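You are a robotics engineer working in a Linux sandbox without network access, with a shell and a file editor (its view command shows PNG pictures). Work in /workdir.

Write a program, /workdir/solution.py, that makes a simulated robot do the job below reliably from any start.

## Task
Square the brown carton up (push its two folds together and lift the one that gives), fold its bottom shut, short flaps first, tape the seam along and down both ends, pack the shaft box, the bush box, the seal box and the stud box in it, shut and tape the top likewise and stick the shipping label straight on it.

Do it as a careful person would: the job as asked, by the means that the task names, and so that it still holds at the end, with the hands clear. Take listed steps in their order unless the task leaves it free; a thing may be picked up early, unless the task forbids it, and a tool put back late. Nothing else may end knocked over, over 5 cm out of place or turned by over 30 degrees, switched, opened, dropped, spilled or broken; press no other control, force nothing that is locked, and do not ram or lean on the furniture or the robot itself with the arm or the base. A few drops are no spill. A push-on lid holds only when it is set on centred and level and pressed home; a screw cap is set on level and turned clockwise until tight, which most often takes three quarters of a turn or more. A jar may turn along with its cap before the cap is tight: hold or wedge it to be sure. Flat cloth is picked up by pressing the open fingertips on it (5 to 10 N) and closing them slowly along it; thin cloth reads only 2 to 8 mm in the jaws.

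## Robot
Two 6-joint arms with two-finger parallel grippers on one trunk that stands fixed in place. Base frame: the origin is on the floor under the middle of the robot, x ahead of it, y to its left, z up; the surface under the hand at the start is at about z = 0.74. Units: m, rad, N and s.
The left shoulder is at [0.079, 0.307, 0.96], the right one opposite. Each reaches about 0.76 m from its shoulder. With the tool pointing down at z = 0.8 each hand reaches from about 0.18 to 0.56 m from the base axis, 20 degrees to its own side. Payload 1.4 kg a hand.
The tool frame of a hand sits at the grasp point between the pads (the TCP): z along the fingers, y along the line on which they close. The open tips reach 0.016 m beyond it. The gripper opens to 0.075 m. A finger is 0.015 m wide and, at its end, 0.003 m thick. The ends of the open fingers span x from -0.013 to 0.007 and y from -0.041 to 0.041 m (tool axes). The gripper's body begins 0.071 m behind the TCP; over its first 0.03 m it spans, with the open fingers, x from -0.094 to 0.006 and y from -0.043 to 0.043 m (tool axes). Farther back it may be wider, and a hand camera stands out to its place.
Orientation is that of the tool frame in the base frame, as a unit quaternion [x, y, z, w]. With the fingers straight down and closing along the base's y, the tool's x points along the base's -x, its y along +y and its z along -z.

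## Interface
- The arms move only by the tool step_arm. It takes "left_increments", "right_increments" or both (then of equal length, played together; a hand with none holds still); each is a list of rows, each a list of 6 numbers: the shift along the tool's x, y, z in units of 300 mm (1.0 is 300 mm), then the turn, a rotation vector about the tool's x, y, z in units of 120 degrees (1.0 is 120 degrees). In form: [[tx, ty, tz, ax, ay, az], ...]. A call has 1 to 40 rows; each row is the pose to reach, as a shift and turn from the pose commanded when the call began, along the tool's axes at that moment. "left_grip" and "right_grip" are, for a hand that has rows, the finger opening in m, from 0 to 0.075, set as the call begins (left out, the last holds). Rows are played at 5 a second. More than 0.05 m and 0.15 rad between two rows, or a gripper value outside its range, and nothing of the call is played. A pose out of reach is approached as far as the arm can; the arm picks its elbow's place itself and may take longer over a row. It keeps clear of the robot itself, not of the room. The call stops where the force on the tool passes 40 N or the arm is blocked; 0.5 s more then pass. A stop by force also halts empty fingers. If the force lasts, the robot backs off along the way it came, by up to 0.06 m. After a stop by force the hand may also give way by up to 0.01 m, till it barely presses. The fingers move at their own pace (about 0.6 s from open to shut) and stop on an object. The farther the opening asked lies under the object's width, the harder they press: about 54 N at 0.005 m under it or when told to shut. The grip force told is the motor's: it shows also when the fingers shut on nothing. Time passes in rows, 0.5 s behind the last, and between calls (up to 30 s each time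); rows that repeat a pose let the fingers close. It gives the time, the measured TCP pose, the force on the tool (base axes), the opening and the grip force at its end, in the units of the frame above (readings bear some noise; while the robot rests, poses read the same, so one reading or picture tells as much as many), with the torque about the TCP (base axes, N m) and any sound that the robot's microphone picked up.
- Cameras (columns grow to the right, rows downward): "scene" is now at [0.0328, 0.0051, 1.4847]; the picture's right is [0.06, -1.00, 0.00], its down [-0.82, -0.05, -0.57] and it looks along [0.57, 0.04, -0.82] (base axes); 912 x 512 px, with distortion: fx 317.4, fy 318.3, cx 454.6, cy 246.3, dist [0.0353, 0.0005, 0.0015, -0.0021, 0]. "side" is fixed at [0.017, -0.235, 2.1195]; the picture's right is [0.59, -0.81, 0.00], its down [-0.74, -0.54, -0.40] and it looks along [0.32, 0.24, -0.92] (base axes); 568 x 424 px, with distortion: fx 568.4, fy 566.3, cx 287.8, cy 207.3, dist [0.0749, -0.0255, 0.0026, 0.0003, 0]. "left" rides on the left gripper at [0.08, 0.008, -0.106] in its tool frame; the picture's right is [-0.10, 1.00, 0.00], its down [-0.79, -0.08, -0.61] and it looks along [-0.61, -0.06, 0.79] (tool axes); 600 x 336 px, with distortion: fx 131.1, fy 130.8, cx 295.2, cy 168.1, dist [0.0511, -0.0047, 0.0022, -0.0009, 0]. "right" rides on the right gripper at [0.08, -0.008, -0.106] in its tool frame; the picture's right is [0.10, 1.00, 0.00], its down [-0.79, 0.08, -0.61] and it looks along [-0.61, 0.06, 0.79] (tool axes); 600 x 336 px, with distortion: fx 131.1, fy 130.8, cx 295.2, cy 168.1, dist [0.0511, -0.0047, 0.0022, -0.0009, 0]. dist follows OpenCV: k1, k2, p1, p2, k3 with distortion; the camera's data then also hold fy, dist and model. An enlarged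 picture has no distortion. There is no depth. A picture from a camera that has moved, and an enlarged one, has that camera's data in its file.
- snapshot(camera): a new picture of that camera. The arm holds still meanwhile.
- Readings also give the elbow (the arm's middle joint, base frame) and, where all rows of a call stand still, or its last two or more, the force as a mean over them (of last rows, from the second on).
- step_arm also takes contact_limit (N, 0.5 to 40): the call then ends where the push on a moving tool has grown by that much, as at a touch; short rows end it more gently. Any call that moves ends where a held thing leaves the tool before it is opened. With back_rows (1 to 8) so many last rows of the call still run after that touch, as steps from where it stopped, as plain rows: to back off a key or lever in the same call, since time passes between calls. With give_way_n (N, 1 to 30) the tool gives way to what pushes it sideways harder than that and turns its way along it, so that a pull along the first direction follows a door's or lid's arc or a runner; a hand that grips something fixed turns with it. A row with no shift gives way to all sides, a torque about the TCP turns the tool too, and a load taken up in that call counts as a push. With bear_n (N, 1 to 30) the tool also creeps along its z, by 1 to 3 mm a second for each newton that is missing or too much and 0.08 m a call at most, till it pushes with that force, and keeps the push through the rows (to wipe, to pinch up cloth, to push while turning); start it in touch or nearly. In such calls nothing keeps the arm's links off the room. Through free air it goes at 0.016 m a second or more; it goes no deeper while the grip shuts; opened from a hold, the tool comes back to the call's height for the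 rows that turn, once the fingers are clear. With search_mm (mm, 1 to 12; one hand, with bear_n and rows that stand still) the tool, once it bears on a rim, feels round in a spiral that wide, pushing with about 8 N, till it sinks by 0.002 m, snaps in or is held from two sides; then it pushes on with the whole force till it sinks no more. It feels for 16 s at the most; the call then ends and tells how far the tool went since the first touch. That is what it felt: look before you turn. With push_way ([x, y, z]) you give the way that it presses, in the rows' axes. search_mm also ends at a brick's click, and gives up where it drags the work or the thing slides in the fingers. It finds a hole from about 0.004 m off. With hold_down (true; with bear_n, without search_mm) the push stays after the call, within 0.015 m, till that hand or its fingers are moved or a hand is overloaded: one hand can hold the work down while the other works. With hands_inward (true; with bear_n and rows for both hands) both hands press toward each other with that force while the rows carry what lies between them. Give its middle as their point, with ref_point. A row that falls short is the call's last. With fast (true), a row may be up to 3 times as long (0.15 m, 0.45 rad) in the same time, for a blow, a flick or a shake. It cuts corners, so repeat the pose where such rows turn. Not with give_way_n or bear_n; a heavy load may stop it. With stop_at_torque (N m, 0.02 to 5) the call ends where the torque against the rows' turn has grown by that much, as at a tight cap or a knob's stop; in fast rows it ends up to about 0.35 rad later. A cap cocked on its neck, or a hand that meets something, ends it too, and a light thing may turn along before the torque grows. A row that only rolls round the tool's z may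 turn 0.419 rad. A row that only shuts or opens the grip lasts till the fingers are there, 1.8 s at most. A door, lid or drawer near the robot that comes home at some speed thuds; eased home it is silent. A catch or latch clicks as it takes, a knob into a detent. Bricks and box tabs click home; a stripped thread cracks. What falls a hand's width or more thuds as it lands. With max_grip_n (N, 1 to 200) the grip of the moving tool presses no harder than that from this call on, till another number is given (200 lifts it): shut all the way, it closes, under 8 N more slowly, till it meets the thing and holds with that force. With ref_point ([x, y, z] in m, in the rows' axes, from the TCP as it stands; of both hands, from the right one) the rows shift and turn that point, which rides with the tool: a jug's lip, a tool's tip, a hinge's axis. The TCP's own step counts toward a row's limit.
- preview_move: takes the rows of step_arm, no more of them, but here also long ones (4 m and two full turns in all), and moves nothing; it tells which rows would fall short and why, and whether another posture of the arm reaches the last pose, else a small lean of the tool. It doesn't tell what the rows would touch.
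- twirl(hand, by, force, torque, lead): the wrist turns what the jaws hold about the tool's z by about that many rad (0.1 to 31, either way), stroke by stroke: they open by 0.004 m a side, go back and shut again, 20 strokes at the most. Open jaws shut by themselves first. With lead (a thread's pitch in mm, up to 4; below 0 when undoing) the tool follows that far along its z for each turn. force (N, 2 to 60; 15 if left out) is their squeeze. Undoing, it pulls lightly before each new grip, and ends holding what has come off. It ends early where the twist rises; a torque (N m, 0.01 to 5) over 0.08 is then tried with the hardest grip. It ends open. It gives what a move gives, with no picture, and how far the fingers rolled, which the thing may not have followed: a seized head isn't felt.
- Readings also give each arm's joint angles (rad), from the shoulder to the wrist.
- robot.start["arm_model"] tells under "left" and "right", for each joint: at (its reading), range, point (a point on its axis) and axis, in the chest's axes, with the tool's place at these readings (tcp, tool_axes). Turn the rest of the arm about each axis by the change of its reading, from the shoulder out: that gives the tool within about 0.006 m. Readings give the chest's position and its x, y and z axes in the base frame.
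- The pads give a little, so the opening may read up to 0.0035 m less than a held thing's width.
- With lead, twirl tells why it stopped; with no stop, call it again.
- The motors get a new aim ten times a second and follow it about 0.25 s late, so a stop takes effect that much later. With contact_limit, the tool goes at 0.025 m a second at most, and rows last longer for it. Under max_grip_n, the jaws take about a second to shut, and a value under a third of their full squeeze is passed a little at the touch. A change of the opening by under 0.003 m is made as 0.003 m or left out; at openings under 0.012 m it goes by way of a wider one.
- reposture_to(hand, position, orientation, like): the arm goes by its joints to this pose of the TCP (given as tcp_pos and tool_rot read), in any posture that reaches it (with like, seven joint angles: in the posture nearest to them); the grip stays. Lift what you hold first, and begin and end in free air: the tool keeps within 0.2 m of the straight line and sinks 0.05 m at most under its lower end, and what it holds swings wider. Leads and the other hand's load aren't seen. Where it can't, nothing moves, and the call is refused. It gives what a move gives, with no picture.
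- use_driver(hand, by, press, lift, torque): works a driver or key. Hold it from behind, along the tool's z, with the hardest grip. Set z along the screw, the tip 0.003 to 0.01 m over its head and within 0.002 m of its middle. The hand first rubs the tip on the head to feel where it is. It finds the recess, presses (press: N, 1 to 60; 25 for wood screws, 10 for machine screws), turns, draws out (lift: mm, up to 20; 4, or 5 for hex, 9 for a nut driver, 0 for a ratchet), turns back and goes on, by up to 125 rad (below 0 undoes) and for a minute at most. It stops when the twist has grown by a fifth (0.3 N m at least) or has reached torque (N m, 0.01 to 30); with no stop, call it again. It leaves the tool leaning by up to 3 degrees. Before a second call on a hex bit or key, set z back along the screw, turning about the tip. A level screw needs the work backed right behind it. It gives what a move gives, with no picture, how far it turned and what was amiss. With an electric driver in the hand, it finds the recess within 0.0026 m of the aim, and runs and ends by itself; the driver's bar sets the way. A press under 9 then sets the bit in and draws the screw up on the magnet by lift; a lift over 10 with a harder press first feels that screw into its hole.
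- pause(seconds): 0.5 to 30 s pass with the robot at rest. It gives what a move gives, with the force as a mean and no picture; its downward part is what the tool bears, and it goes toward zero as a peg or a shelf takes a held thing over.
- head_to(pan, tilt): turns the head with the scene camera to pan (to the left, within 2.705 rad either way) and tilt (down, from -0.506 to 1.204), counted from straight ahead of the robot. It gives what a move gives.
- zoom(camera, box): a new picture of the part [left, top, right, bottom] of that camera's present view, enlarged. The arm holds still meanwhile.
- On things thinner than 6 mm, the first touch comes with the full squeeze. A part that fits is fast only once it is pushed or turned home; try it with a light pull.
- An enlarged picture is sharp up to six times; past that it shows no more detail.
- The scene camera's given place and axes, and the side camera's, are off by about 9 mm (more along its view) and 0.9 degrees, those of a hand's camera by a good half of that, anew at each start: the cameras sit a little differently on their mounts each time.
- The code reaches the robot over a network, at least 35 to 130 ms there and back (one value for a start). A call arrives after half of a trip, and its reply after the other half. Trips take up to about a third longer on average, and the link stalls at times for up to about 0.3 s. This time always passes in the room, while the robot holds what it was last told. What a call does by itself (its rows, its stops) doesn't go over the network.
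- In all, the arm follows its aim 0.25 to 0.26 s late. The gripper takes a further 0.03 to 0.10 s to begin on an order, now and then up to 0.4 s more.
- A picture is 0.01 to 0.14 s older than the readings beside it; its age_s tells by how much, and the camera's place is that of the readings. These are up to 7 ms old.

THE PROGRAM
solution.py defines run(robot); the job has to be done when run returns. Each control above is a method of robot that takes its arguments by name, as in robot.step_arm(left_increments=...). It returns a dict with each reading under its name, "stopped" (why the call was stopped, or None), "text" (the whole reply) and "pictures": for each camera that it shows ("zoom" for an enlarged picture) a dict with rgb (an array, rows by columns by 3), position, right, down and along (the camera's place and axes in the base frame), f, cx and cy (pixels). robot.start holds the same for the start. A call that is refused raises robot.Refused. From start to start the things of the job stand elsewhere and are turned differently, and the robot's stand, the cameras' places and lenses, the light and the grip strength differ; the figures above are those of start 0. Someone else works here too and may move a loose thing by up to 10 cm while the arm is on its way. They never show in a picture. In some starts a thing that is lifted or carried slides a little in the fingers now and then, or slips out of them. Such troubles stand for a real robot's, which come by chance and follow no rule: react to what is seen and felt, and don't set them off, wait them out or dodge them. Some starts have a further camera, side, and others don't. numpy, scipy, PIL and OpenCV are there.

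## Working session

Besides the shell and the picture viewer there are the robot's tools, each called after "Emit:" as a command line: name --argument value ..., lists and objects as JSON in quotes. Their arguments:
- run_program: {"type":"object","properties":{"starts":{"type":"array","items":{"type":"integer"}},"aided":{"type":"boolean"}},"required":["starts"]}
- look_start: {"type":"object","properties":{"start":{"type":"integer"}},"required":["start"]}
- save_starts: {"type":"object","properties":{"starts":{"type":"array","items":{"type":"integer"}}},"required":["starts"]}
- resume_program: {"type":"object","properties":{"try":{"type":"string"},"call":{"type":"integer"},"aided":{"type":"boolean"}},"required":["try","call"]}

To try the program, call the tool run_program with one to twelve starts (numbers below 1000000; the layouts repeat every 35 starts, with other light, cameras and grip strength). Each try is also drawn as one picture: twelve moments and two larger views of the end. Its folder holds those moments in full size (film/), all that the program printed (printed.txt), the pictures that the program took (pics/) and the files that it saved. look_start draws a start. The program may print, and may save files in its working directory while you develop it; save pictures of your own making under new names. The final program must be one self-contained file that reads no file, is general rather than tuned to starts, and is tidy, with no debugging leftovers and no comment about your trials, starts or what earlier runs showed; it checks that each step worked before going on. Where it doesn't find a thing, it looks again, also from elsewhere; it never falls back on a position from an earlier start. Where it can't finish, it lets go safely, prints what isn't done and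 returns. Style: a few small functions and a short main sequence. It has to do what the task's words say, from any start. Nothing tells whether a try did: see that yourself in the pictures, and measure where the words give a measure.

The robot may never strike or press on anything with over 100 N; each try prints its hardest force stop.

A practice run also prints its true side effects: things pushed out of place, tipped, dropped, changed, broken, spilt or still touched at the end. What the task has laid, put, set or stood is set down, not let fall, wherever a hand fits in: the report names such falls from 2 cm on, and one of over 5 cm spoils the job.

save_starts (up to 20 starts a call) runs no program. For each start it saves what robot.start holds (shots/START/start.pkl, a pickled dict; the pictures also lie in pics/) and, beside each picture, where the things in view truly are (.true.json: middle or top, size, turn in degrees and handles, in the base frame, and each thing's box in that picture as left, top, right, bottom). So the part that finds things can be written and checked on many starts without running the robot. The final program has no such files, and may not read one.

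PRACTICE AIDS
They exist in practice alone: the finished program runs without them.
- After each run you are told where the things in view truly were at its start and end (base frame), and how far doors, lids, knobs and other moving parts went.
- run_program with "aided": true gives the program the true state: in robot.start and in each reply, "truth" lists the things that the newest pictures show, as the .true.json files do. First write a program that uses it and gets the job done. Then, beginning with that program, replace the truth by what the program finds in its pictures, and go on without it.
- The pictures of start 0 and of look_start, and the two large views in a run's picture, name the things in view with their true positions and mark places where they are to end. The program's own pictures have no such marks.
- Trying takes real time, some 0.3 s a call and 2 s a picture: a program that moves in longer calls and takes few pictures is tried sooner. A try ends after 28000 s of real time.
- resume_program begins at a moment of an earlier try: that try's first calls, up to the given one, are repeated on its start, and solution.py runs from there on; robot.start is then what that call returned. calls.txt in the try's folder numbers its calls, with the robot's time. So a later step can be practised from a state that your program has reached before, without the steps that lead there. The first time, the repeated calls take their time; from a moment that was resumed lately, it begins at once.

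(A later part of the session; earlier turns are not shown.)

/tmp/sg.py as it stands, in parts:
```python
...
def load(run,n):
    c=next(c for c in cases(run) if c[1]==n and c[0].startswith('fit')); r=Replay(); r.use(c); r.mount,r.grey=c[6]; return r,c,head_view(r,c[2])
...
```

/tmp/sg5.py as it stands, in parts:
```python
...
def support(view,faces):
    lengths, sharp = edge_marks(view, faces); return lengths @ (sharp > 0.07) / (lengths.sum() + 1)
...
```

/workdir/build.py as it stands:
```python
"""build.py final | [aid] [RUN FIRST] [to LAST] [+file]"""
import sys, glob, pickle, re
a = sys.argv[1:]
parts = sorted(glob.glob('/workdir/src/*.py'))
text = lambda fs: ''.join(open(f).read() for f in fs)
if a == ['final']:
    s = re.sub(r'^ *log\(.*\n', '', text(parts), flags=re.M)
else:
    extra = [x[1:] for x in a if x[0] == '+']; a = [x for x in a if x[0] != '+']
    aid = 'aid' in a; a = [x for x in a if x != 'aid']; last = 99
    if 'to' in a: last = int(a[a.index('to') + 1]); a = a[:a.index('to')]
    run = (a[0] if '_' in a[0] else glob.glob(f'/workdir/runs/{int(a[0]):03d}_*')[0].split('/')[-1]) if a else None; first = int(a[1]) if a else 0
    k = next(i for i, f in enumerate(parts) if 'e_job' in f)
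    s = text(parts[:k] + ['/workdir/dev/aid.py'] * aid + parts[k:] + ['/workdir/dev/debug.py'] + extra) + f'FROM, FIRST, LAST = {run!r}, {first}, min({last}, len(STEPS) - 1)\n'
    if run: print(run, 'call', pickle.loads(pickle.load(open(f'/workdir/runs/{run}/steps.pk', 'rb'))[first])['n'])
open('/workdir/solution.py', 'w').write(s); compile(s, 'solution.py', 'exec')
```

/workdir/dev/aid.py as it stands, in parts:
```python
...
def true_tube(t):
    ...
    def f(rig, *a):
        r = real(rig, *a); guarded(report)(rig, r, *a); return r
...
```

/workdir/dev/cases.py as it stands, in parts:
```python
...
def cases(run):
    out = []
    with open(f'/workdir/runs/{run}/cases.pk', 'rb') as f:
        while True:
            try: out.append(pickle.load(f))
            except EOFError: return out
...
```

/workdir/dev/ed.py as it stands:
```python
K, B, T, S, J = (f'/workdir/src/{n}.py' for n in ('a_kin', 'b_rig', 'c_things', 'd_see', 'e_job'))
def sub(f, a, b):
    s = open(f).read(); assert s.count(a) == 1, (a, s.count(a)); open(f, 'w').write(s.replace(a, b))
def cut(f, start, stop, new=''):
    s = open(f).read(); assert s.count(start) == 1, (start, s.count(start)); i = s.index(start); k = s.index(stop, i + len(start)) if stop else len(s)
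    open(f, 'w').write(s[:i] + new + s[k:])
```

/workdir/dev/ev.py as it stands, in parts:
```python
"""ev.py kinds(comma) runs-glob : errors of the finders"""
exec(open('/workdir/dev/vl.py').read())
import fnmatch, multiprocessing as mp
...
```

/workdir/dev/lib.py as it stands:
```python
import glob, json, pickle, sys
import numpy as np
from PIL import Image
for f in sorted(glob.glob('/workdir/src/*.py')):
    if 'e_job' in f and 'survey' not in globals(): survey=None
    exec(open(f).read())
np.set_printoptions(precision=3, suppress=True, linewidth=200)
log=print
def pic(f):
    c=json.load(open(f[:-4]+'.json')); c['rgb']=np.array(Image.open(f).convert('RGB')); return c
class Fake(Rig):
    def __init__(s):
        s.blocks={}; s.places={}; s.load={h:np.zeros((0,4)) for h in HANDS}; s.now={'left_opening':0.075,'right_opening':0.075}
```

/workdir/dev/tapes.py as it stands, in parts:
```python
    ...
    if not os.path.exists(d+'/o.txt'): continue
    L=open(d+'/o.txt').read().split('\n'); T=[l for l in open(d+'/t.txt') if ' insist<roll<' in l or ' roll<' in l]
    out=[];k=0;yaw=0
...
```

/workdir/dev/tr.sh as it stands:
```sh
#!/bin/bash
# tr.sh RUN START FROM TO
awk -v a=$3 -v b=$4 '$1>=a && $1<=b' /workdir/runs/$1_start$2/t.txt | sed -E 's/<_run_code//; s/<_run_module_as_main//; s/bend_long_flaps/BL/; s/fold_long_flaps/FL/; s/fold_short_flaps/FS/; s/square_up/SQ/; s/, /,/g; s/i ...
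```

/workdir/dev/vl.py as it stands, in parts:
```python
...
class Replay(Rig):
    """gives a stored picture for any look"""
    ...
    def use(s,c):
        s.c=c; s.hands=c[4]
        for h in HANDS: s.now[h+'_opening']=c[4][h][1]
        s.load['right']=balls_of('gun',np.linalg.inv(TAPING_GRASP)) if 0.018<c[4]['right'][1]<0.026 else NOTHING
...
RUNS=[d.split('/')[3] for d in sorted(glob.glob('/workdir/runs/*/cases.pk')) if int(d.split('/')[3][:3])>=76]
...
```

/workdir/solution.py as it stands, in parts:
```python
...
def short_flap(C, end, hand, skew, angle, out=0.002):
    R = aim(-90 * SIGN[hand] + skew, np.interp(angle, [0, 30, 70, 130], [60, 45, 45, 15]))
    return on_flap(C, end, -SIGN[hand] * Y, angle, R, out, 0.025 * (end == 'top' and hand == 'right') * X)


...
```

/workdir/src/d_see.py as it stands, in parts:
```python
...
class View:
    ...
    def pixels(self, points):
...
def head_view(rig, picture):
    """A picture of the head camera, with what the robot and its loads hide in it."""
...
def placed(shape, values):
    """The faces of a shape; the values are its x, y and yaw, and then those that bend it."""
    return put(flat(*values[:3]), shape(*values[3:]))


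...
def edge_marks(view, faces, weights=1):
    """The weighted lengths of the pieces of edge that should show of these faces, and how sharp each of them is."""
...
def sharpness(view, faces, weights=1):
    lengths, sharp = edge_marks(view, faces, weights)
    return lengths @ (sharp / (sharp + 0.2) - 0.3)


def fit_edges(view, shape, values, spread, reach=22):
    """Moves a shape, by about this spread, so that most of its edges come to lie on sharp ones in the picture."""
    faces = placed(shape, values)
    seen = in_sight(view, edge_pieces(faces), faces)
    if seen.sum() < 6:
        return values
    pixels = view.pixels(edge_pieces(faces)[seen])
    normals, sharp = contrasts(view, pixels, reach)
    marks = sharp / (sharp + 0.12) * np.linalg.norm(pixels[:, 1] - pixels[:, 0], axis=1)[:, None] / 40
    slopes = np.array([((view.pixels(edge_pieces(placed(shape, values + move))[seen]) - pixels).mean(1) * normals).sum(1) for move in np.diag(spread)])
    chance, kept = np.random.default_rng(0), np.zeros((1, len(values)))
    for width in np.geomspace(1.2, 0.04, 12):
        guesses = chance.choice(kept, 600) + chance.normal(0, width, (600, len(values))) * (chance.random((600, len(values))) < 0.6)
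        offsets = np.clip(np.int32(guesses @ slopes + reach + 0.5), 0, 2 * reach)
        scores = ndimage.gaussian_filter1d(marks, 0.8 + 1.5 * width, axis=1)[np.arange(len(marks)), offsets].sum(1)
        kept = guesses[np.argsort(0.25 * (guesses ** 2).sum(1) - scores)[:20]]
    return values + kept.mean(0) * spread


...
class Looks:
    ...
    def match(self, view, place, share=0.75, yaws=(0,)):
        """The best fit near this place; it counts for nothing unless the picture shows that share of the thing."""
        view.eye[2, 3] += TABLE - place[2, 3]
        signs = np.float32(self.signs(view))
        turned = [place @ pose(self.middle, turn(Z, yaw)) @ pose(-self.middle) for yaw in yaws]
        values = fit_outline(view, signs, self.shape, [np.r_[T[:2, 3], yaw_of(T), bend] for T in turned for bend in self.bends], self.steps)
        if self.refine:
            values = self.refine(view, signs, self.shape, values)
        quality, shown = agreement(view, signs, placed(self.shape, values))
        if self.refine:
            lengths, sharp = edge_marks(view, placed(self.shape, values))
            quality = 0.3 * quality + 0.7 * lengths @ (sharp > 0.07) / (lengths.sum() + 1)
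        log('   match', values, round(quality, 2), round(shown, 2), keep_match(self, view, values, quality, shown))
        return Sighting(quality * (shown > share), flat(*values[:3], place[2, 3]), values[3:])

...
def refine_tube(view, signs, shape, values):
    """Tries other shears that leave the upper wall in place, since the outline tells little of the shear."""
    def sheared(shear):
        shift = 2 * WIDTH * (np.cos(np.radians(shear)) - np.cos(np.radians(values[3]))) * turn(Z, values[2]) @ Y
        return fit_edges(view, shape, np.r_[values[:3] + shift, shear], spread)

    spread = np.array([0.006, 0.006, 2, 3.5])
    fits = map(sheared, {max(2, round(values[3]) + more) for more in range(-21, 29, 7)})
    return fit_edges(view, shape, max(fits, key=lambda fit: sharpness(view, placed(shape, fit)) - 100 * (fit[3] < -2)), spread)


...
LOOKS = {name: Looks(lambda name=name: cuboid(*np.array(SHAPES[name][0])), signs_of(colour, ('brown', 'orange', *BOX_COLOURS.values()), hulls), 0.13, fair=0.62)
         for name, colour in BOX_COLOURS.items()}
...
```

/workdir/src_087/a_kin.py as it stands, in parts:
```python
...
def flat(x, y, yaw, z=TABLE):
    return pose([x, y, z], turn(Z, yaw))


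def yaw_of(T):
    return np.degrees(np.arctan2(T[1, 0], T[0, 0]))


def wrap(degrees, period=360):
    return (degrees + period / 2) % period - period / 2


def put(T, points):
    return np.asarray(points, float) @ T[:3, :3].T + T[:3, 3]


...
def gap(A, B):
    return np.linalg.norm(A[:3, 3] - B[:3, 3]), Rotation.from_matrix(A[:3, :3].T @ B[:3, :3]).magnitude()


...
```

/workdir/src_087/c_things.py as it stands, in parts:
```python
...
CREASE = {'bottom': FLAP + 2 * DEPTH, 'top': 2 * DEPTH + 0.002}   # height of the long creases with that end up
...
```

```bash
cd /workdir && cat > /tmp/e4.py <<'E'
exec(open('/workdir/dev/ed.py').read())
sub(S, '''def fit_edges(view, shape, values, spread, reach=22):''', '''def support(view, faces):
    """The share of the edges of these faces that the picture bears out."""
    lengths, sharp = edge_marks(view, faces)
    return lengths @ (sharp > 0.07) / (lengths.sum() + 1)


def merit(view, faces):
    return sharpness(view, faces) + 600 * support(view, faces)


def fit_edges(view, shape, values, spread, reach=22):''')
sub(S, '''            lengths, sharp = edge_marks(view, placed(self.shape, values))
            quality = 0.3 * quality + 0.7 * lengths @ (sharp > 0.07) / (lengths.sum() + 1)
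''', '''            quality = 0.3 * quality + 0.7 * support(view, placed(self.shape, values))
''')
sub(S, "key=lambda fit: sharpness(view, placed(shape, fit)) - 100 * (fit[3] < -2))", "key=lambda fit: merit(view, placed(shape, fit)) - 100 * (fit[3] < -2))")
E
python3 /tmp/e4.py; python3 build.py aid; cat > /tmp/sw.py <<'E'
exec(open('/workdir/dev/vl.py').read())
part=int(sys.argv[1])
def rw(view, signs, shape, values, bends=(3,)):
    spread, given = np.r_[0.007, 0.007, 2.5, bends], values[3:]
    for _ in range(2):
        starts = [np.r_[values[:3] + move, given] for move in np.vstack([np.zeros(3), np.diag([0.016, 0.016, 7]), -np.diag([0.016, 0.016, 7])])]
        values = max((fit_edges(view, shape, start, spread) for start in starts), key=lambda fit: KEY(view, placed(shape, fit)))
    return values
refine_walls=rw
for k,L in LOOKS.items():
    if k=='tipped' or k.endswith('shut'): L.refine=rw
    if k.endswith('open'): L.refine=partial(rw,bends=(3,)*5)
rng=np.random.default_rng(0); out=[]
for run in sorted(r for r in RUNS if r[:3] in('084','087'))[part::2]:
    cs=[c for c in cases(run) if c[0].startswith('fit') and (c[0][4:]=='tipped' or c[0].split()[1] in CREASE)]
    for i,c in enumerate(cs):
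        name=c[0][4:]; f=true_tube(c[3]); d=rng.normal(0,1,3)
        if not f or c[5][2]<0.3: continue
        C=flat(*f['c'][:2],np.degrees(np.arctan2(-f['l'][0],f['l'][1])))
        if (abs(f['a'][2])>0.95)==(name=='tipped'): continue
        if name.startswith('bottom') != (f['c'][2]>0.85) and name!='tipped': continue
        was=gap(flat(*c[5][0][:3]),C)[0]
        if not (was>0.009 or i%12==0): continue
        r=Replay(); r.use(c); r.mount,r.grey=c[6]; row=[]
        for KEY in (sharpness,merit):
            v=head_view(r,c[2])
            if np.linalg.norm(v.pixels(put(C,LOOKS[name].middle))-v.size/2)>120: break
            s=LOOKS[name].match(v,C@flat(0.008*d[0],0.008*d[1],2*d[2],0),0.3)
            row.append((round(gap(s.place,C)[0]*1000),float(round(wrap(yaw_of(s.place)-yaw_of(C),180),1)),float(round(s.quality,2))))
        if row: out.append((run,c[1],name,row))
pickle.dump(out,open(f'/tmp/sw{part}.pk','wb'))
E
timeout 500 python3 /tmp/sw.py 0 & timeout 500 python3 /tmp/sw.py 1; wait; python3 - <<'E'
import pickle,numpy as np
D=pickle.load(open('/tmp/sw0.pk','rb'))+pickle.load(open('/tmp/sw1.pk','rb')); print(len(D))
for k in (0,1):
    e=np.abs([d[3][k] for d in D]); print(e.mean(0),(e[:,0]>9).sum(),(e[:,0]>15).sum(),(e[:,1]>4).sum())
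for d in D:
    if max(d[3][0][0],d[3][1][0])>12: print(d)
E
```

```text
83
[7.56626506 1.73253012 0.8326506 ] 6 6 2
[7.46987952 1.72891566 0.83590361] 6 6 2
('084_start105', 452, 'tipped', [(85, 0.8, 0.96), (86, -0.3, 0.96)])
('084_start120', 527, 'tipped', [(23, -1.3, 0.56), (23, -1.3, 0.56)])
('084_start93', 461, 'tipped', [(16, -1.2, 0.63), (16, -1.2, 0.63)])
('084_start93', 479, 'tipped', [(86, 0.5, 0.95), (86, 0.5, 0.95)])
('087_start170', 356, 'bottom shut', [(105, 25.5, 0.94), (105, 25.5, 0.94)])
('087_start170', 369, 'bottom folded', [(108, 24.9, 0.89), (108, 24.9, 0.89)])
```

```bash
cd /workdir && for d in runs/087_start*; do echo "== $d $(grep '^== ' $d/o.txt | tail -1)"; grep "STOP\|REGRIP\|LIP\|left in the way \[(\|NOT CUT\|refused" $d/o.txt | cut -c1-110 | head -7; done; for s in 145 149 153 159; do grep '^== ' runs/087_start$s/o.txt | sed 's/.*call \([0-9]*\).*real \([0-9]*\)/\1:\2/' | tr '\n' ' '; echo; done
```

```text
== runs/087_start145 == 19 end: call 894 t 1414 real 6314
  STOP 219 None ['row 1 (row 1: the arm would meet the other arm; short by 0.004 m and 0.035 rad)']
  STOP 221 None ['row 1 (row 1: the arm would meet the other arm; short by 0.005 m and 0.017 rad)']
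== runs/087_start149 == 19 end: call 828 t 1360 real 6141
  STOP 461 stopped in row 5 (left hand): the held thing left the tool; the commanded pose is now the measured 
== runs/087_start151 == 19 end: call 867 t 1403 real 6216
== runs/087_start152 == 3 squaring the carton: call 159 t 229 cpu 34 real 923
== runs/087_start153 == 15 taping the top: call 785 t 1329 cpu 113 real 5900
  STOP 371 stopped in row 10 (left hand): the arm was blocked; the commanded pose is now the measured one []
== runs/087_start159 == 19 end: call 797 t 1293 real 5782
== runs/087_start162 == 7 taping the bottom: call 236 t 406 cpu 51 real 1995
NOT CUT
== runs/087_start164 == 7 taping the bottom: call 404 t 672 cpu 68 real 3102
  STOP 256 stopped in row 2 (left hand): the arm was blocked; the commanded pose is now the measured one []
  STOP 298 stopped in row 1 (left hand): the arm was blocked (hand on the other arm); the commanded pose is no
  STOP 300 None ['row 2 (row 2: the arm would meet the other arm; short by 0.006 m and 0.017 rad)']
  STOP 301 stopped in row 2 (left hand): the arm was blocked (hand on the other arm); the commanded pose is no
  STOP 330 None ['row 1 (row 1: the arm would meet the other arm; short by 0.007 m and 0.017 rad)']
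  STOP 331 None ['row 1 (row 1: the arm would meet the other arm; short by 0.014 m and 0.035 rad)']
  STOP 332 None ['row 1 (row 1: the arm would meet the other arm; short by 0.015 m and 0.052 rad)']
== runs/087_start165 == 6 folding the long bottom flaps: call 208 t 370 cpu 44 real 1810
  STOP 359 None ['row 2 (row 2: the arm would meet the other arm; short by 0.005 m and 0.017 rad)']
== runs/087_start167 == 7 taping the bottom: call 268 t 456 cpu 58 real 2198
  STOP 315 None ['row 6 (row 6: the arm would meet the other arm; short by 0.013 m and 0.017 rad)']
  STOP 316 None ['row 1 (row 1: the arm would meet the other arm; short by 0.015 m and 0.052 rad)']
refused it found no way there; nothing moved
  STOP 318 None ['row 1 (row 1: the arm would meet the other arm; short by 0.034 m and 0.035 rad)']
refused it found no way there; nothing moved
  STOP 320 None ['row 1 (row 1: the arm would meet the other arm; short by 0.034 m and 0.035 rad)']
refused it found no way there; nothing moved
== runs/087_start169 == 15 taping the top: call 664 t 1088 cpu 104 real 4765
REGRIP (1, 0.02, 75) 0.0328
  STOP 725 stopped in row 1 (right hand): the arm was blocked; the commanded pose is now the measured one []
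  STOP 730 stopped in row 1 (right hand): the arm was blocked; the commanded pose is now the measured one []
  STOP 731 stopped in row 7 (right hand): the arm was blocked; the commanded pose is now the measured one []
  STOP 757 stopped in row 29 (right hand): the held thing left the tool; the commanded pose is now the measure
== runs/087_start170 == 7 taping the bottom: call 246 t 431 cpu 47 real 2055
  STOP 162 stopped in row 2 (left hand): the arm was blocked; the commanded pose is now the measured one []
  STOP 314 None ['row 10 (row 10: the arm would meet the other arm; short by 0.01 m and 0.035 rad)']
  STOP 315 None ['row 1 (row 1: the arm would meet the other arm; short by 0.008 m and 0.017 rad)']
  STOP 316 stopped in row 9 (left hand): the arm was blocked (hand on something outside); the commanded pose i
  STOP 319 None ['row 5 (row 5: the arm would meet the other arm; short by 0.003 m and 0.0 rad)']
  STOP 320 None ['row 1 (row 1: the arm would meet the other arm; short by 0.004 m and 0.0 rad)']
  STOP 321 None ['row 1 (row 1: the arm would meet the other arm; short by 0.003 m and 0.0 rad)']
0:0 22:87 52:309 160:969 187:1495 201:1619 229:1936 277:2259 369:2979 420:3363 444:3465 471:3568 532:3804 582:4050 628:4500 698:4853 792:5560 841:5862 884:6230 894:6314 
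0:0 22:75 52:300 145:854 172:1312 186:1477 212:1829 260:2152 354:2909 415:3348 439:3470 490:3692 515:3803 542:3939 588:4397 636:4652 728:5345 763:5546 818:6028 828:6141 
0:0 22:97 53:350 114:692 141:1131 155:1317 194:1757 242:2086 337:2907 390:3307 429:3462 469:3625 504:3804 556:4067 709:5479 785:5900 
0:0 22:80 52:290 117:672 144:1003 158:1181 187:1642 238:1962 327:2671 380:3104 417:3295 443:3430 470:3543 497:3652 546:4119 594:4371 686:5021 738:5327 787:5699 797:5782 
```

```bash
cd /workdir && f(){ dev/tr.sh 087 $1 $2 $3 260 | sed 's/track<bend<bend_long_flaps/BL/; s/track<bend<bend_short_flaps/BS/; s/<fold_[a-z]*_flaps//; s/ bw=[0-9]*//' | cut -c1-165; echo; }; f 164 251 258; f 164 294 303; f 145 217 222; grep "^carton\|^==" runs/087_start164/o.txt | sed -n '5,24p' | cut -c1-170
```

```text
253 397 travel<turn_over<turn_bottom_up C[411,162,829]/8/90 L[-19,140,97]F[-1,-1,0]o13
254 402 travel<turn_over<turn_bottom_up C[411,162,829]/8/90 R[-23,-144,95]F[0,0,0]o13
255 403 turn_over<turn_bottom_up<attempt C[411,167,828]/8/90 L[-21,124,98]F[1,-8,-1]o13 R[-25,-133,96]F[1,3,0]o13   stopped in row 2 (left hand): the arm was blocked
257 405 turn_over<turn_bottom_up<attempt C[412,166,829]/7/90 L[-21,122,99]F[0,-12,-1]o13 R[-26,-130,96]F[1,8,0]o13
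258 406 turn_over<turn_bottom_up C[409,165,834]/7/88 L[-20,123,105]F[-1,-6,2]o13 R[-25,-130,103]F[1,6,2]o13

294 457 BS C[434,36,876]/3/0 lbf=87 rbf=88 L[3,45,187]F[1,-2,-3]o0 R[4,-53,184]F[-1,2,-3]o0
296 458 BS C[434,36,876]/3/0 lbf=101 rbf=101 L[5,51,169]F[1,-1,-4]o0 R[5,-61,168]F[-1,2,-4]o0
297 459 BS C[434,36,876]/3/0 lbf=125 rbf=123 L[4,71,149]F[0,-3,-4]o0 R[4,-77,149]F[-1,3,-4]o0
298 460 BS C[434,36,876]/3/0 lbf=122 rbf=122 L[4,71,153]F[1,-4,-10]o0 R[6,-79,151]F[0,4,-8]o0   stopped in row 1 (left hand): the arm was blocked (hand on the other 
299 461 BS C[434,36,876]/3/0 lbf=141 rbf=138 L[3,78,133]F[1,-3,-12]o0 R[5,-81,129]F[0,3,-8]o0
301 462 BS C[434,36,876]/3/0 lbf=141 rbf=140 L[3,77,132]F[2,-2,-15]o0 R[7,-83,129]F[1,2,-10]o0   stopped in row 2 (left hand): the arm was blocked (hand on the other
302 463 BS C[434,36,876]/3/0 lbf=151 rbf=151 L[-1,78,102]F[0,1,-3]o0 R[0,-84,98]F[0,-1,-1]o0
303 494 bend_short_flaps<FS<attempt C[434,36,876]/3/0 lbf=152 rbf=151 L[-1,79,101]F[0,1,-2]o0 R[0,-85,97]F[0,-1,-1]o0

217 358 BS C[443,64,876]/7/0 lbf=103 rbf=105 L[1,51,169]F[0,-1,-4]o0 R[3,-50,170]F[0,1,-4]o0
218 359 BS C[443,63,876]/7/0 lbf=123 rbf=129 L[3,65,149]F[0,-1,-3]o0 R[2,-68,151]F[0,1,-4]o0
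219 360 BS C[443,63,876]/7/0 lbf=135 rbf=141 L[1,73,140]F[0,-2,-4]o0 R[-1,-74,138]F[0,1,-4]o0
220 361 BS C[443,63,876]/7/0 lbf=142 rbf=146 L[-1,74,130]F[0,0,-4]o0 R[-1,-75,129]F[2,0,-5]o0
222 362 BS C[443,64,876]/7/0 lbf=151 rbf=154 L[-8,76,107]F[0,3,3]o0 R[8,-78,104]F[0,-3,2]o0

== 4 turning it bottom up: call 251 t 393 cpu 48 real 1862
== 5 folding the short bottom flaps: call 265 t 417 cpu 51 real 1978
carton bottom open (0.420 0.035 -3) 0.876 97 off [ 3.6 -1.2  0.   1.6] {'far': 0, 'near': 1, 'left': 0, 'right': 1} [1, 3, 3, 2] skew 6.9
carton bottom open (0.435 0.035 3) 0.876 90 off [ 3.3 -2.2  0.   1. ] {'far': 0, 'near': 1, 'left': 0, 'right': 1} [1, 2, 2, 2] skew -0.1
carton bottom folded (0.434 0.034 -2) 0.876 88 off [ 3.8 -2.5  0.   0.3] {'far': 0, 'near': 1, 'left': 100, 'right': 100} [107, 6, 3, -1] skew -2.3
carton bottom folded (0.429 0.040 -4) 0.876 91 off [ 3.1 -2.4  0.   0.8] {'far': 0, 'near': 1, 'left': 93, 'right': 95} [97, 91, 3, -1] skew 1.0
== 6 folding the long bottom flaps: call 341 t 584 cpu 59 real 2717
carton bottom folded (0.429 0.040 -4) 0.876 91 off [ 2.7 -2.8  0.   0.8] {'far': 0, 'near': 1, 'left': 93, 'right': 95} [95, 92, 2, -1] skew 1.3
carton bottom folded (0.406 -0.092 53) 0.876 89 off [-0.  -2.4  0.   1.5] {'far': 2, 'near': 1, 'left': 92, 'right': 95} [91, 96, 3, 3] skew -3.0
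carton bottom folded (0.411 -0.100 53) 0.876 88 off [ 3.  -1.8  0.   1.2] {'far': 1, 'near': 1, 'left': 92, 'right': 95} [30, 98, 3, 1] skew -3.6
carton bottom folded (0.408 -0.108 51) 0.876 88 off [ 3.1 -1.1  0.   1.7] {'far': 53, 'near': 48, 'left': 92, 'right': 95} [90, 97, 55, 48] skew -4.8
== 7 taping the bottom: call 404 t 672 cpu 68 real 3102
carton bottom ajar (0.411 -0.105 51) 0.876 88 off [-0.3 -3.2  0.   1.6] {'far': 53, 'near': 48, 'left': 92, 'right': 95} [90, 96, 55, 49] skew -4.7
carton bottom ajar (0.417 -0.108 59) 0.876 88 off [ 0.4 -3.8  0.   1.2] {'far': 90, 'near': 90, 'left': 92, 'right': 95} [90, 42, 91, 87] skew -4.4
carton bottom ajar (0.417 -0.108 59) 0.876 88 off [-0.5 -3.1  0.   1.5] {'far': 90, 'near': 90, 'left': 92, 'right': 95} [90, 43, 60, 88] skew -3.4
```

```bash
cd /workdir && dev/tr.sh 087 169 700 735 300 | sed 's/insist<roll<//; s/ [a-z]*f=[0-9]*//g; s/ bw=[0-9]*//; s/red.*\/8[0-9]//' | cut -c1-150; grep "^carton\|^held\|^==" runs/087_start169/o.txt | tail -12 | cut -c1-150
```

```text
700 1141 roll<tape_right_end C[523,58,792]/67/0 R[23,-134,337]F[0,0,4]o22 
702 1142 roll<tape_right_end C[523,58,792]/67/0 R[23,-134,339]F[0,0,4]o22 
703 1145 roll<touch C[523,58,792]/67/0 R[21,-130,307]F[2,-1,-2]o22  rip
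704 1146 roll<touch C[523,58,792]/67/0 R[25,-134,309]F[3,-2,-2]o22  rip
706 1148 roll<tape_seam C[523,58,792]/67/0 R[28,-110,313]F[1,0,-2]o22 red [646,7,1003]/-28/90 rip
708 1150 roll<tape_seam C[523,58,792]/67/0 R[29,-62,312]F[0,1,-3]o22  rip
709 1152 roll<tape_seam C[523,58,792]/67/0 R[29,-14,311]F[0,1,-4]o22  rip
710 1154 shift<tape_seam<lay_tape C[523,58,792]/67/0 L[1,84,160]F[0,1,1]o42
711 1157 travel<hold_down<tape_seam C[523,56,792]/67/0 L[62,3,148]F[0,-1,-1]o0
712 1158 track<hold_down<tape_seam C[524,58,792]/67/0 L[59,2,120]F[0,-1,-1]o0
714 1161 hold_down<tape_seam<lay_tape C[524,58,792]/67/0 L[61,12,104]F[-1,0,-14]o0
717 1164 roll<tape_seam C[524,58,792]/67/0 L[59,12,104]F[-1,0,-14]o0 R[31,71,304]F[0,1,-5]o22  rip,rip
720 1167 roll<tape_seam C[524,58,792]/67/0 L[59,12,104]F[-1,0,-14]o0 R[32,138,285]F[-1,2,-6]o22  rip
722 1169 roll<tape_seam C[524,58,792]/67/0 L[59,12,104]F[-1,0,-14]o0 R[31,192,268]F[4,1,-8]o22  rip
724 1171 roll<touch C[524,58,792]/67/0 L[59,12,104]F[-1,0,-14]o0 R[32,205,268]F[2,1,-7]o22  rip
725 1172 roll<touch C[524,58,792]/67/0 L[57,5,111]F[0,1,-15]o0 R[32,202,271]F[5,2,-8]o22  rip stopped in row 1 (right hand): the arm was blocked; the 
726 1174 roll<touch C[524,58,792]/67/0 L[61,11,104]F[-1,1,-14]o0 R[33,209,268]F[4,1,-8]o22  rip
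728 1176 roll<tape_seam C[524,58,792]/67/0 L[60,12,103]F[-1,1,-14]o0 R[36,236,270]F[0,1,-7]o22  rip
730 1177 roll<tape_seam C[524,58,792]/67/0 L[56,3,111]F[0,1,-15]o0 R[35,233,273]F[1,1,-8]o22   stopped in row 1 (right hand): the arm was blocked; the
731 1180 roll<tape_seam C[524,58,792]/67/0 L[56,1,112]F[0,1,-15]o0 R[34,233,272]F[3,1,-8]o22   stopped in row 7 (right hand): the arm was blocked; the
732 1182 roll<tape_seam C[524,58,792]/67/0 L[59,11,103]F[0,1,-14]o0 R[34,237,267]F[3,0,-8]o22
733 1184 roll<tape_left_end C[524,58,792]/67/0 L[59,11,104]F[0,1,-14]o0 R[18,283,219]F[2,-1,4]o22 red [301,139,931]/-36/78 snap
735 1186 roll<tape_left_end C[524,58,792]/67/0 L[59,11,104]F[0,1,-14]o0 R[28,275,251]F[1,-1,4]o22 
carton top open (0.459 -0.007 4) 0.792 88 off [ 0.1  1.5  0.  -2.5] {'near': 0, 'far': -2, 'left': 0, 'right': 0} [1, 1, 0, 1] skew 3.3
held (0.457 0.011 3) off [-0.6  0.7  0.  -0.9]
carton top folded (0.457 0.010 3) 0.792 88 off [ 1.8  0.2  0.  -0.9] {'near': 25, 'far': -1, 'left': 84, 'right': 88} [86, 96, 1, 27] skew 1.5
== 14 folding the long top flaps: call 618 t 1013 cpu 98 real 4500
carton top folded (0.457 0.010 3) 0.792 88 off [ 0.8  0.2  0.  -0.9] {'near': 25, 'far': -1, 'left': 84, 'right': 88} [85, 94, 1, 27] skew 1.2
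carton top folded (0.523 0.062 66) 0.792 88 off [-1.8 -1.   0.  -0.4] {'near': 25, 'far': 0, 'left': 83, 'right': 88} [85, 91, 2, 27] skew 0.9
carton top folded (0.522 0.057 67) 0.792 90 off [-0.3  0.2  0.  -0.9] {'near': 52, 'far': 53, 'left': 88, 'right': 88} [85, 90, 55, 52] skew -1.7
== 15 taping the top: call 664 t 1088 cpu 104 real 4765
carton top ajar (0.522 0.057 67) 0.792 90 off [-0.7  0.4  0.  -0.7] {'near': 52, 'far': 53, 'left': 88, 'right': 88} [85, 90, 55, 52] skew -2.1
held (0.523 0.058 67) off [-1.8 -0.8  0.  -0.4]
held (0.524 0.058 67) off [-4.4 -1.3  0.  -0.6]
held (0.524 0.058 67) off [-5.1 -0.2  0.  -1.2]
```

```bash
cd /workdir && cat > /tmp/e5.py <<'E'
exec(open('/workdir/dev/ed.py').read())
sub(J, "np.interp(angle, [0, 30, 70, 130], [60, 45, 45, 15]))", "np.interp(angle, [0, 30, 70, 97, 130, 155], [60, 45, 45, 32, 24, 15]))")
E
python3 /tmp/e5.py; python3 build.py aid; (python3 dev/dry.py 1 18 33 0 24 > /tmp/d0 2>&1 &); python3 dev/dry.py 1 18 2 6 25 > /tmp/d1 2>&1; sleep 12; cut -c1-330 /tmp/d0 /tmp/d1; python3 -c "
import ast;ast.parse(open('solution.py').read())"; tail -c 600 solution.py
```

```text
label plan 10 0 90 30 | 33 t 1099 cpu 67 {'gun': 6, 'bush': 2, 'drag': 3, 'shaf': 2, 'stud': 2, 'seal': 2, 'swin': 2} (0.43,0.12,5) (0.44,0.00,0) (0.44,0.00,0) (0.42,-0.09,53)  
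label plan 20 -15 -90 30 | 0 t 1135 cpu 63 {'gun': 6, 'drag': 6, 'stud': 2, 'seal': 2, 'swin': 2, 'slid': 1, 'shaf': 1, 'bush': 1} (0.39,0.16,11) (0.41,0.12,15) (0.41,0.12,15) (0.45,-0.06,60)  
label plan 20 45 90 30 | 24 t 1060 cpu 55 {'gun': 6, 'shaf': 2, 'drag': 3, 'bush': 2, 'seal': 2, 'swin': 2, 'slid': 1, 'stud': 1} (0.42,0.15,11) (0.44,0.03,4) (0.44,0.03,4) (0.42,-0.09,53)  l body -0.014 slide<slide_box
label plan 20 0 90 30 | 2 t 1102 cpu 65 {'gun': 6, 'drag': 4, 'bush': 2, 'stud': 2, 'seal': 2, 'swin': 2, 'shaf': 2} (0.43,0.12,5) (0.44,0.00,0) (0.44,0.00,0) (0.45,-0.06,60)  
label plan 25 30 90 30 | 6 t 1109 cpu 62 {'gun': 6, 'drag': 4, 'shaf': 2, 'bush': 2, 'seal': 2, 'swin': 2, 'slid': 1, 'stud': 1} (0.39,0.18,14) (0.47,0.03,4) (0.47,0.03,4) (0.42,-0.09,53)  l body -0.011 slide<slide_box
label plan 15 45 90 40 | 25 t 1101 cpu 59 {'gun': 6, 'drag': 4, 'shaf': 2, 'bush': 2, 'stud': 2, 'swin': 2, 'slid': 1, 'seal': 1} (0.42,0.12,5) (0.44,0.00,0) (0.44,0.00,0) (0.42,-0.09,53)  arms -0.005 insist<roll
, 14: (0.576, 0.382), 15: (0.595, 0.473), 16: (0.575, 0.201), 17: (0.651, 0.368), 18: (0.563, 0.183), 19: (0.605, 0.214), 20: (0.662, 0.332), 21: (0.704, 0.321), 22: (0.412, 0.265), 23: (0.738, 0.358), 24: (0.559, 0.278), 25: (0.53, 0.38), 26: (0.72, 0.479), 27: (0.393, 0.534), 28: (0.616, 0.397), 29: (0.576, 0.41), 30: (0.654, 0.459), 31: (0.648, 0.315), 32: (0.541, 0.229), 33: (0.555, 0.318), 34: (0.573, 0.582)}
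def layout(rig):
    c = truth(rig)['shaft box']['centre'][:2]; return min(IDS, key=lambda s: np.hypot(*np.subtract(IDS[s], c)))
FROM, FIRST, LAST = None, 0, min(99, len(STEPS) - 1)
```

Emit:
run_program --starts '[152,162,164,165,167,170,171,173,175,177,181,183]' --aided true

```text
start 152: the program ran to its end; ended at 1367 s after 844 calls; force stops 0; side effects: none; picture: runs/088_start152/film.png
truly, at the start (base frame, m): shaft box middle [0.474, 0.52, 0.765], turned -86.0 degrees; brown carton inside top [0.267, 0.209, 0.828], turned -80.0 degrees; bush box middle [0.369, 0.443, 0.757], turned 36.0 degrees; seal box middle [0.507, 0.32, 0.753], turned 73.0 degrees; stud box middle [0.241, 0.467, 0.754], turned -80.0 degrees; shipping label middle [0.262, -0.372, 0.815], turned -124.0 degrees; brown carton back bottom flap middle [0.249, 0.033, 0.752], turned to 0.0 degrees (shut 90.0, open 0.0); brown carton left wall middle [0.305, 0.251, 0.749], turned to 2.0 degrees (shut 90.0, open 0.0); brown carton back wall middle [0.342, 0.05, 0.752], turned to 178.0 degrees (shut 90.0, open 0.0); brown carton left bottom flap middle [0.217, 0.235, 0.749], turned to 0.0 degrees (shut 90.0, open 0.0); brown carton front bottom flap middle [0.219, 0.2, 0.742], turned to 0.0 degrees (shut 90.0, open 0.0); brown carton left top flap middle [0.393, 0.267, 0.749], turned to 0.0 degrees (shut 90.0, open 0.0); brown carton front top flap middle [0.404, 0.234, 0.742], turned to 0.0 degrees (shut 90.0, open 0.0); brown carton back top flap middle [0.434, 0.066, 0.752], turned to 0.0 degrees (shut 90.0, open 0.0); red tape gun middle [0.474, -0.167, 0.769], turned -9.0 degrees; spares carton leaflet middle [0.675, 0.208, 0.873], turned -83.0 degrees
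truly, at the end (base frame, m): brown carton middle [0.512, -0.005, 0.792], turned -39.0 degrees; shaft box middle [0.516, -0.072, 0.772], turned 130.0 degrees; brown carton inside top [0.457, -0.073, 0.748], turned -39.0 degrees; bush box middle [0.49, -0.145, 0.764], turned -38.0 degrees; seal box middle [0.412, 0.009, 0.76], turned -35.0 degrees; stud box middle [0.379, -0.048, 0.761], turned -39.0 degrees; shipping label middle [0.262, -0.372, 0.815], turned -124.0 degrees; red tape gun middle [0.376, -0.574, 0.769], turned 72.0 degrees; label feeder middle [0.283, -0.387, 0.777], turned -124.0 degrees
truly, parts that move: brown carton back bottom flap turns from 90 (shut) to 0 (open) degrees: 0 at the start, -4.1 to 90.5 on the way, 90 at the end; brown carton left wall turns from 90 (shut) to 0 (open) degrees: 2 at the start, 2 to 131.9 on the way, 89 at the end; brown carton back wall turns from 90 (shut) to 0 (open) degrees: 178 at the start, 48.1 to 178 on the way, 91 at the end; brown carton left bottom flap turns from 90 (shut) to 0 (open) degrees: 0 at the start, 0 to 163.3 on the way, 89.7 at the end; brown carton front bottom flap turns from 90 (shut) to 0 (open) degrees: 0 at the start, 0 to 90.5 on the way, 90 at the end; brown carton left top flap turns from 90 (shut) to 0 (open) degrees: 0 at the start, -3.7 to 137.4 on the way, 86.8 at the end; brown carton front top flap turns from 90 (shut) to 0 (open) degrees: 0 at the start, -10.1 to 16.6 on the way, 2.2 at the end; brown carton back top flap turns from 90 (shut) to 0 (open) degrees: 0 at the start, -7.1 to 90.3 on the way, 52.5 at the end
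Once more: a place is out of reach.
Once more: a place is out of reach.
Once more: a place is out of reach.
Once more: a place is out of reach.
Once more: an arm was stopped on its way.
Once more: an arm was stopped on its way.
Once more: an arm was stopped on its way.
Once more: an arm was stopped on its way.

start 162: the program ran to its end; ended at 1666 s after 987 calls; force stops 8, the hardest at 44 N; side effects: spares carton left top is still touched; spares carton right top is still touched; seal box was let fall 3 cm into its place; stud box was let fall 3 cm into its place; picture: runs/088_start162/film.png
truly, at the start (base frame, m): shaft box middle [0.412, 0.265, 0.765], turned -9.0 degrees; brown carton inside top [0.365, 0.095, 0.828], turned -90.0 degrees; bush box middle [0.634, 0.266, 0.757], turned 50.0 degrees; seal box middle [0.383, 0.4, 0.753], turned 90.0 degrees; stud box middle [0.264, 0.348, 0.754], turned -89.0 degrees; shipping label middle [0.365, -0.46, 0.815], turned -90.0 degrees; brown carton back bottom flap middle [0.316, -0.075, 0.752], turned to 0.0 degrees (shut 90.0, open 0.0); brown carton back wall middle [0.41, -0.075, 0.752], turned to 178.0 degrees (shut 90.0, open 0.0); brown carton left bottom flap middle [0.32, 0.13, 0.749], turned to 0.0 degrees (shut 90.0, open 0.0); brown carton front bottom flap middle [0.316, 0.095, 0.742], turned to 0.0 degrees (shut 90.0, open 0.0); brown carton left wall middle [0.41, 0.13, 0.749], turned to 2.0 degrees (shut 90.0, open 0.0); brown carton back top flap middle [0.504, -0.075, 0.752], turned to 0.0 degrees (shut 90.0, open 0.0); brown carton left top flap middle [0.5, 0.13, 0.749], turned to 0.0 degrees (shut 90.0, open 0.0); brown carton front top flap middle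 [0.504, 0.095, 0.742], turned to 0.0 degrees (shut 90.0, open 0.0); red tape gun middle [0.429, -0.301, 0.769], turned 2.0 degrees
truly, at the end (base frame, m): brown carton middle [0.522, 0.014, 0.792], turned -84.0 degrees; shaft box middle [0.479, -0.035, 0.772], turned -93.0 degrees; brown carton inside top [0.436, 0.006, 0.748], turned -84.0 degrees; bush box middle [0.401, -0.052, 0.764], turned -82.0 degrees; seal box middle [0.473, 0.093, 0.76], turned -86.0 degrees; stud box middle [0.393, 0.068, 0.761], turned 95.0 degrees; shipping label middle [0.365, -0.46, 0.815], turned -90.0 degrees; brown carton left top flap middle [0.424, 0.121, 0.882], turned to 3.3 degrees (shut 90.0, open 0.0); brown carton right top flap middle [0.448, -0.118, 0.882], turned to 1.4 degrees (shut 90.0, open 0.0); brown carton left wall middle [0.424, 0.124, 0.792], turned to 87.7 degrees (shut 90.0, open 0.0); brown carton right wall middle [0.448, -0.119, 0.792], turned to 87.7 degrees (shut 90.0, open 0.0); brown carton front top flap middle [0.523, 0.014, 0.886], turned to -1.1 degrees (shut 90.0, open 0.0); brown carton back top flap middle [0.37, -0.008, 0.881], turned to 27.2 degrees (shut 90.0, open 0.0); brown carton left bottom flap middle [0.43, 0.081, 0.745], turned to 89.7 degrees (shut 90.0, open 0.0); brown carton right bottom flap middle [0.442, -0.076, 0.745], turned to 89.7 degrees (shut 90.0, open 0.0); brown carton back wall middle [0.35, -0.01, 0.792], turned to 92.3 degrees (shut 90.0, open 0.0)
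truly, parts that move: brown carton back bottom flap turns from 90 (shut) to 0 (open) degrees: 0 at the start, -3.7 to 90.5 on the way, 90 at the end; brown carton back wall turns from 90 (shut) to 0 (open) degrees: 178 at the start, 45 to 178 on the way, 92.3 at the end; brown carton left bottom flap turns from 90 (shut) to 0 (open) degrees: 0 at the start, 0 to 162.5 on the way, 89.7 at the end; brown carton front bottom flap turns from 90 (shut) to 0 (open) degrees: 0 at the start, 0 to 90.5 on the way, 90 at the end; brown carton left wall turns from 90 (shut) to 0 (open) degrees: 2 at the start, 2 to 135 on the way, 87.7 at the end; brown carton back top flap turns from 90 (shut) to 0 (open) degrees: 0 at the start, -1.6 to 51.3 on the way, 27.2 at the end; brown carton left top flap turns from 90 (shut) to 0 (open) degrees: 0 at the start, -20.4 to 3.4 on the way, 3.3 at the end; brown carton front top flap turns from 90 (shut) to 0 (open) degrees: 0 at the start, -6.6 to 4.9 on the way, -1.1 at the end
Once more: the short flaps would not stay in.

start 164: the program ran to its end; ended at 1710 s after 1160 calls; force stops 0; side effects: none; picture: runs/088_start164/film.png
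truly, at the start (base frame, m): brown carton middle [0.36, 0.145, 0.742], turned -90.0 degrees; shaft box middle [0.559, 0.278, 0.765], turned 6.0 degrees; brown carton inside top [0.315, 0.145, 0.828], turned -90.0 degrees; bush box middle [0.427, 0.412, 0.757], turned -168.0 degrees; seal box middle [0.391, 0.337, 0.753], turned -13.0 degrees; stud box middle [0.198, 0.256, 0.754], turned 95.0 degrees; shipping label middle [0.315, -0.41, 0.815], turned -90.0 degrees; brown carton back bottom flap middle [0.266, -0.025, 0.752], turned to 0.0 degrees (shut 90.0, open 0.0); brown carton back wall middle [0.36, -0.025, 0.752], turned to 178.0 degrees (shut 90.0, open 0.0); brown carton front bottom flap middle [0.266, 0.145, 0.742], turned to 0.0 degrees (shut 90.0, open 0.0); brown carton left bottom flap middle [0.27, 0.18, 0.749], turned to 0.0 degrees (shut 90.0, open 0.0); brown carton left wall middle [0.36, 0.18, 0.749], turned to 2.0 degrees (shut 90.0, open 0.0); brown carton back top flap middle [0.454, -0.025, 0.752], turned to 0.0 degrees (shut 90.0, open 0.0); brown carton front top flap middle [0.454, 0.145, 0.742], turned to 0.0 degrees (shut 90.0, open 0.0); brown carton left top flap middle [0.45, 0.18, 0.749], turned to 0.0 degrees (shut 90.0, open 0.0); red tape gun middle [0.379, -0.251, 0.769], turned 2.0 degrees
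truly, at the end (base frame, m): brown carton middle [0.446, 0.132, 0.792], turned -2.0 degrees; shaft box middle [0.514, 0.083, 0.772], turned -7.0 degrees; brown carton inside top [0.442, 0.046, 0.748], turned -2.0 degrees; bush box middle [0.517, 0.01, 0.764], turned -1.0 degrees; seal box middle [0.426, 0.048, 0.759], turned 11.0 degrees; stud box middle [0.19, 0.256, 0.754], turned 96.0 degrees; shipping label middle [0.315, -0.41, 0.815], turned -90.0 degrees; brown carton back top flap middle [0.445, 0.002, 0.843], turned to 90.3 degrees (shut 90.0, open 0.0); brown carton left top flap middle [0.366, 0.05, 0.839], turned to 90.0 degrees (shut 90.0, open 0.0); brown carton front top flap middle [0.444, 0.089, 0.843], turned to 90.2 degrees (shut 90.0, open 0.0); brown carton back wall middle [0.443, -0.041, 0.792], turned to 91.5 degrees (shut 90.0, open 0.0); brown carton right top flap middle [0.523, 0.041, 0.839], turned to 90.0 degrees (shut 90.0, open 0.0); brown carton left wall middle [0.323, 0.05, 0.792], turned to 88.5 degrees (shut 90.0, open 0.0); brown carton back bottom flap middle [0.445, 0.002, 0.742], turned to 90.0 degrees (shut 90.0, open 0.0); brown carton left bottom flap middle [0.366, 0.05, 0.745], turned to 89.7 degrees (shut 90.0, open 0.0); brown carton front bottom flap middle [0.444, 0.089, 0.742], turned to 90.0 degrees (shut 90.0, open 0.0)
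truly, parts that move: brown carton back bottom flap turns from 90 (shut) to 0 (open) degrees: 0 at the start, 0 to 90.3 on the way, 90 at the end; brown carton back wall turns from 90 (shut) to 0 (open) degrees: 178 at the start, 45 to 178 on the way, 91.5 at the end; brown carton front bottom flap turns from 90 (shut) to 0 (open) degrees: 0 at the start, 0 to 90.3 on the way, 90 at the end; brown carton left bottom flap turns from 90 (shut) to 0 (open) degrees: 0 at the start, 0 to 150.6 on the way, 89.7 at the end; brown carton left wall turns from 90 (shut) to 0 (open) degrees: 2 at the start, 2 to 135 on the way, 88.5 at the end; brown carton back top flap turns from 90 (shut) to 0 (open) degrees: 0 at the start, -3.6 to 90.3 on the way, 90.3 at the end; brown carton front top flap turns from 90 (shut) to 0 (open) degrees: 0 at the start, -4.2 to 90.3 on the way, 90.2 at the end; brown carton left top flap turns from 90 (shut) to 0 (open) degrees: 0 at the start, -3.6 to 142 on the way, 90 at the end
Once more: the stud box is not to be seen as it should be.
Once more: the stud box is not to be seen as it should be.
Once more: the tape did not stay on all the way.
Once more: the label could not be laid straight.

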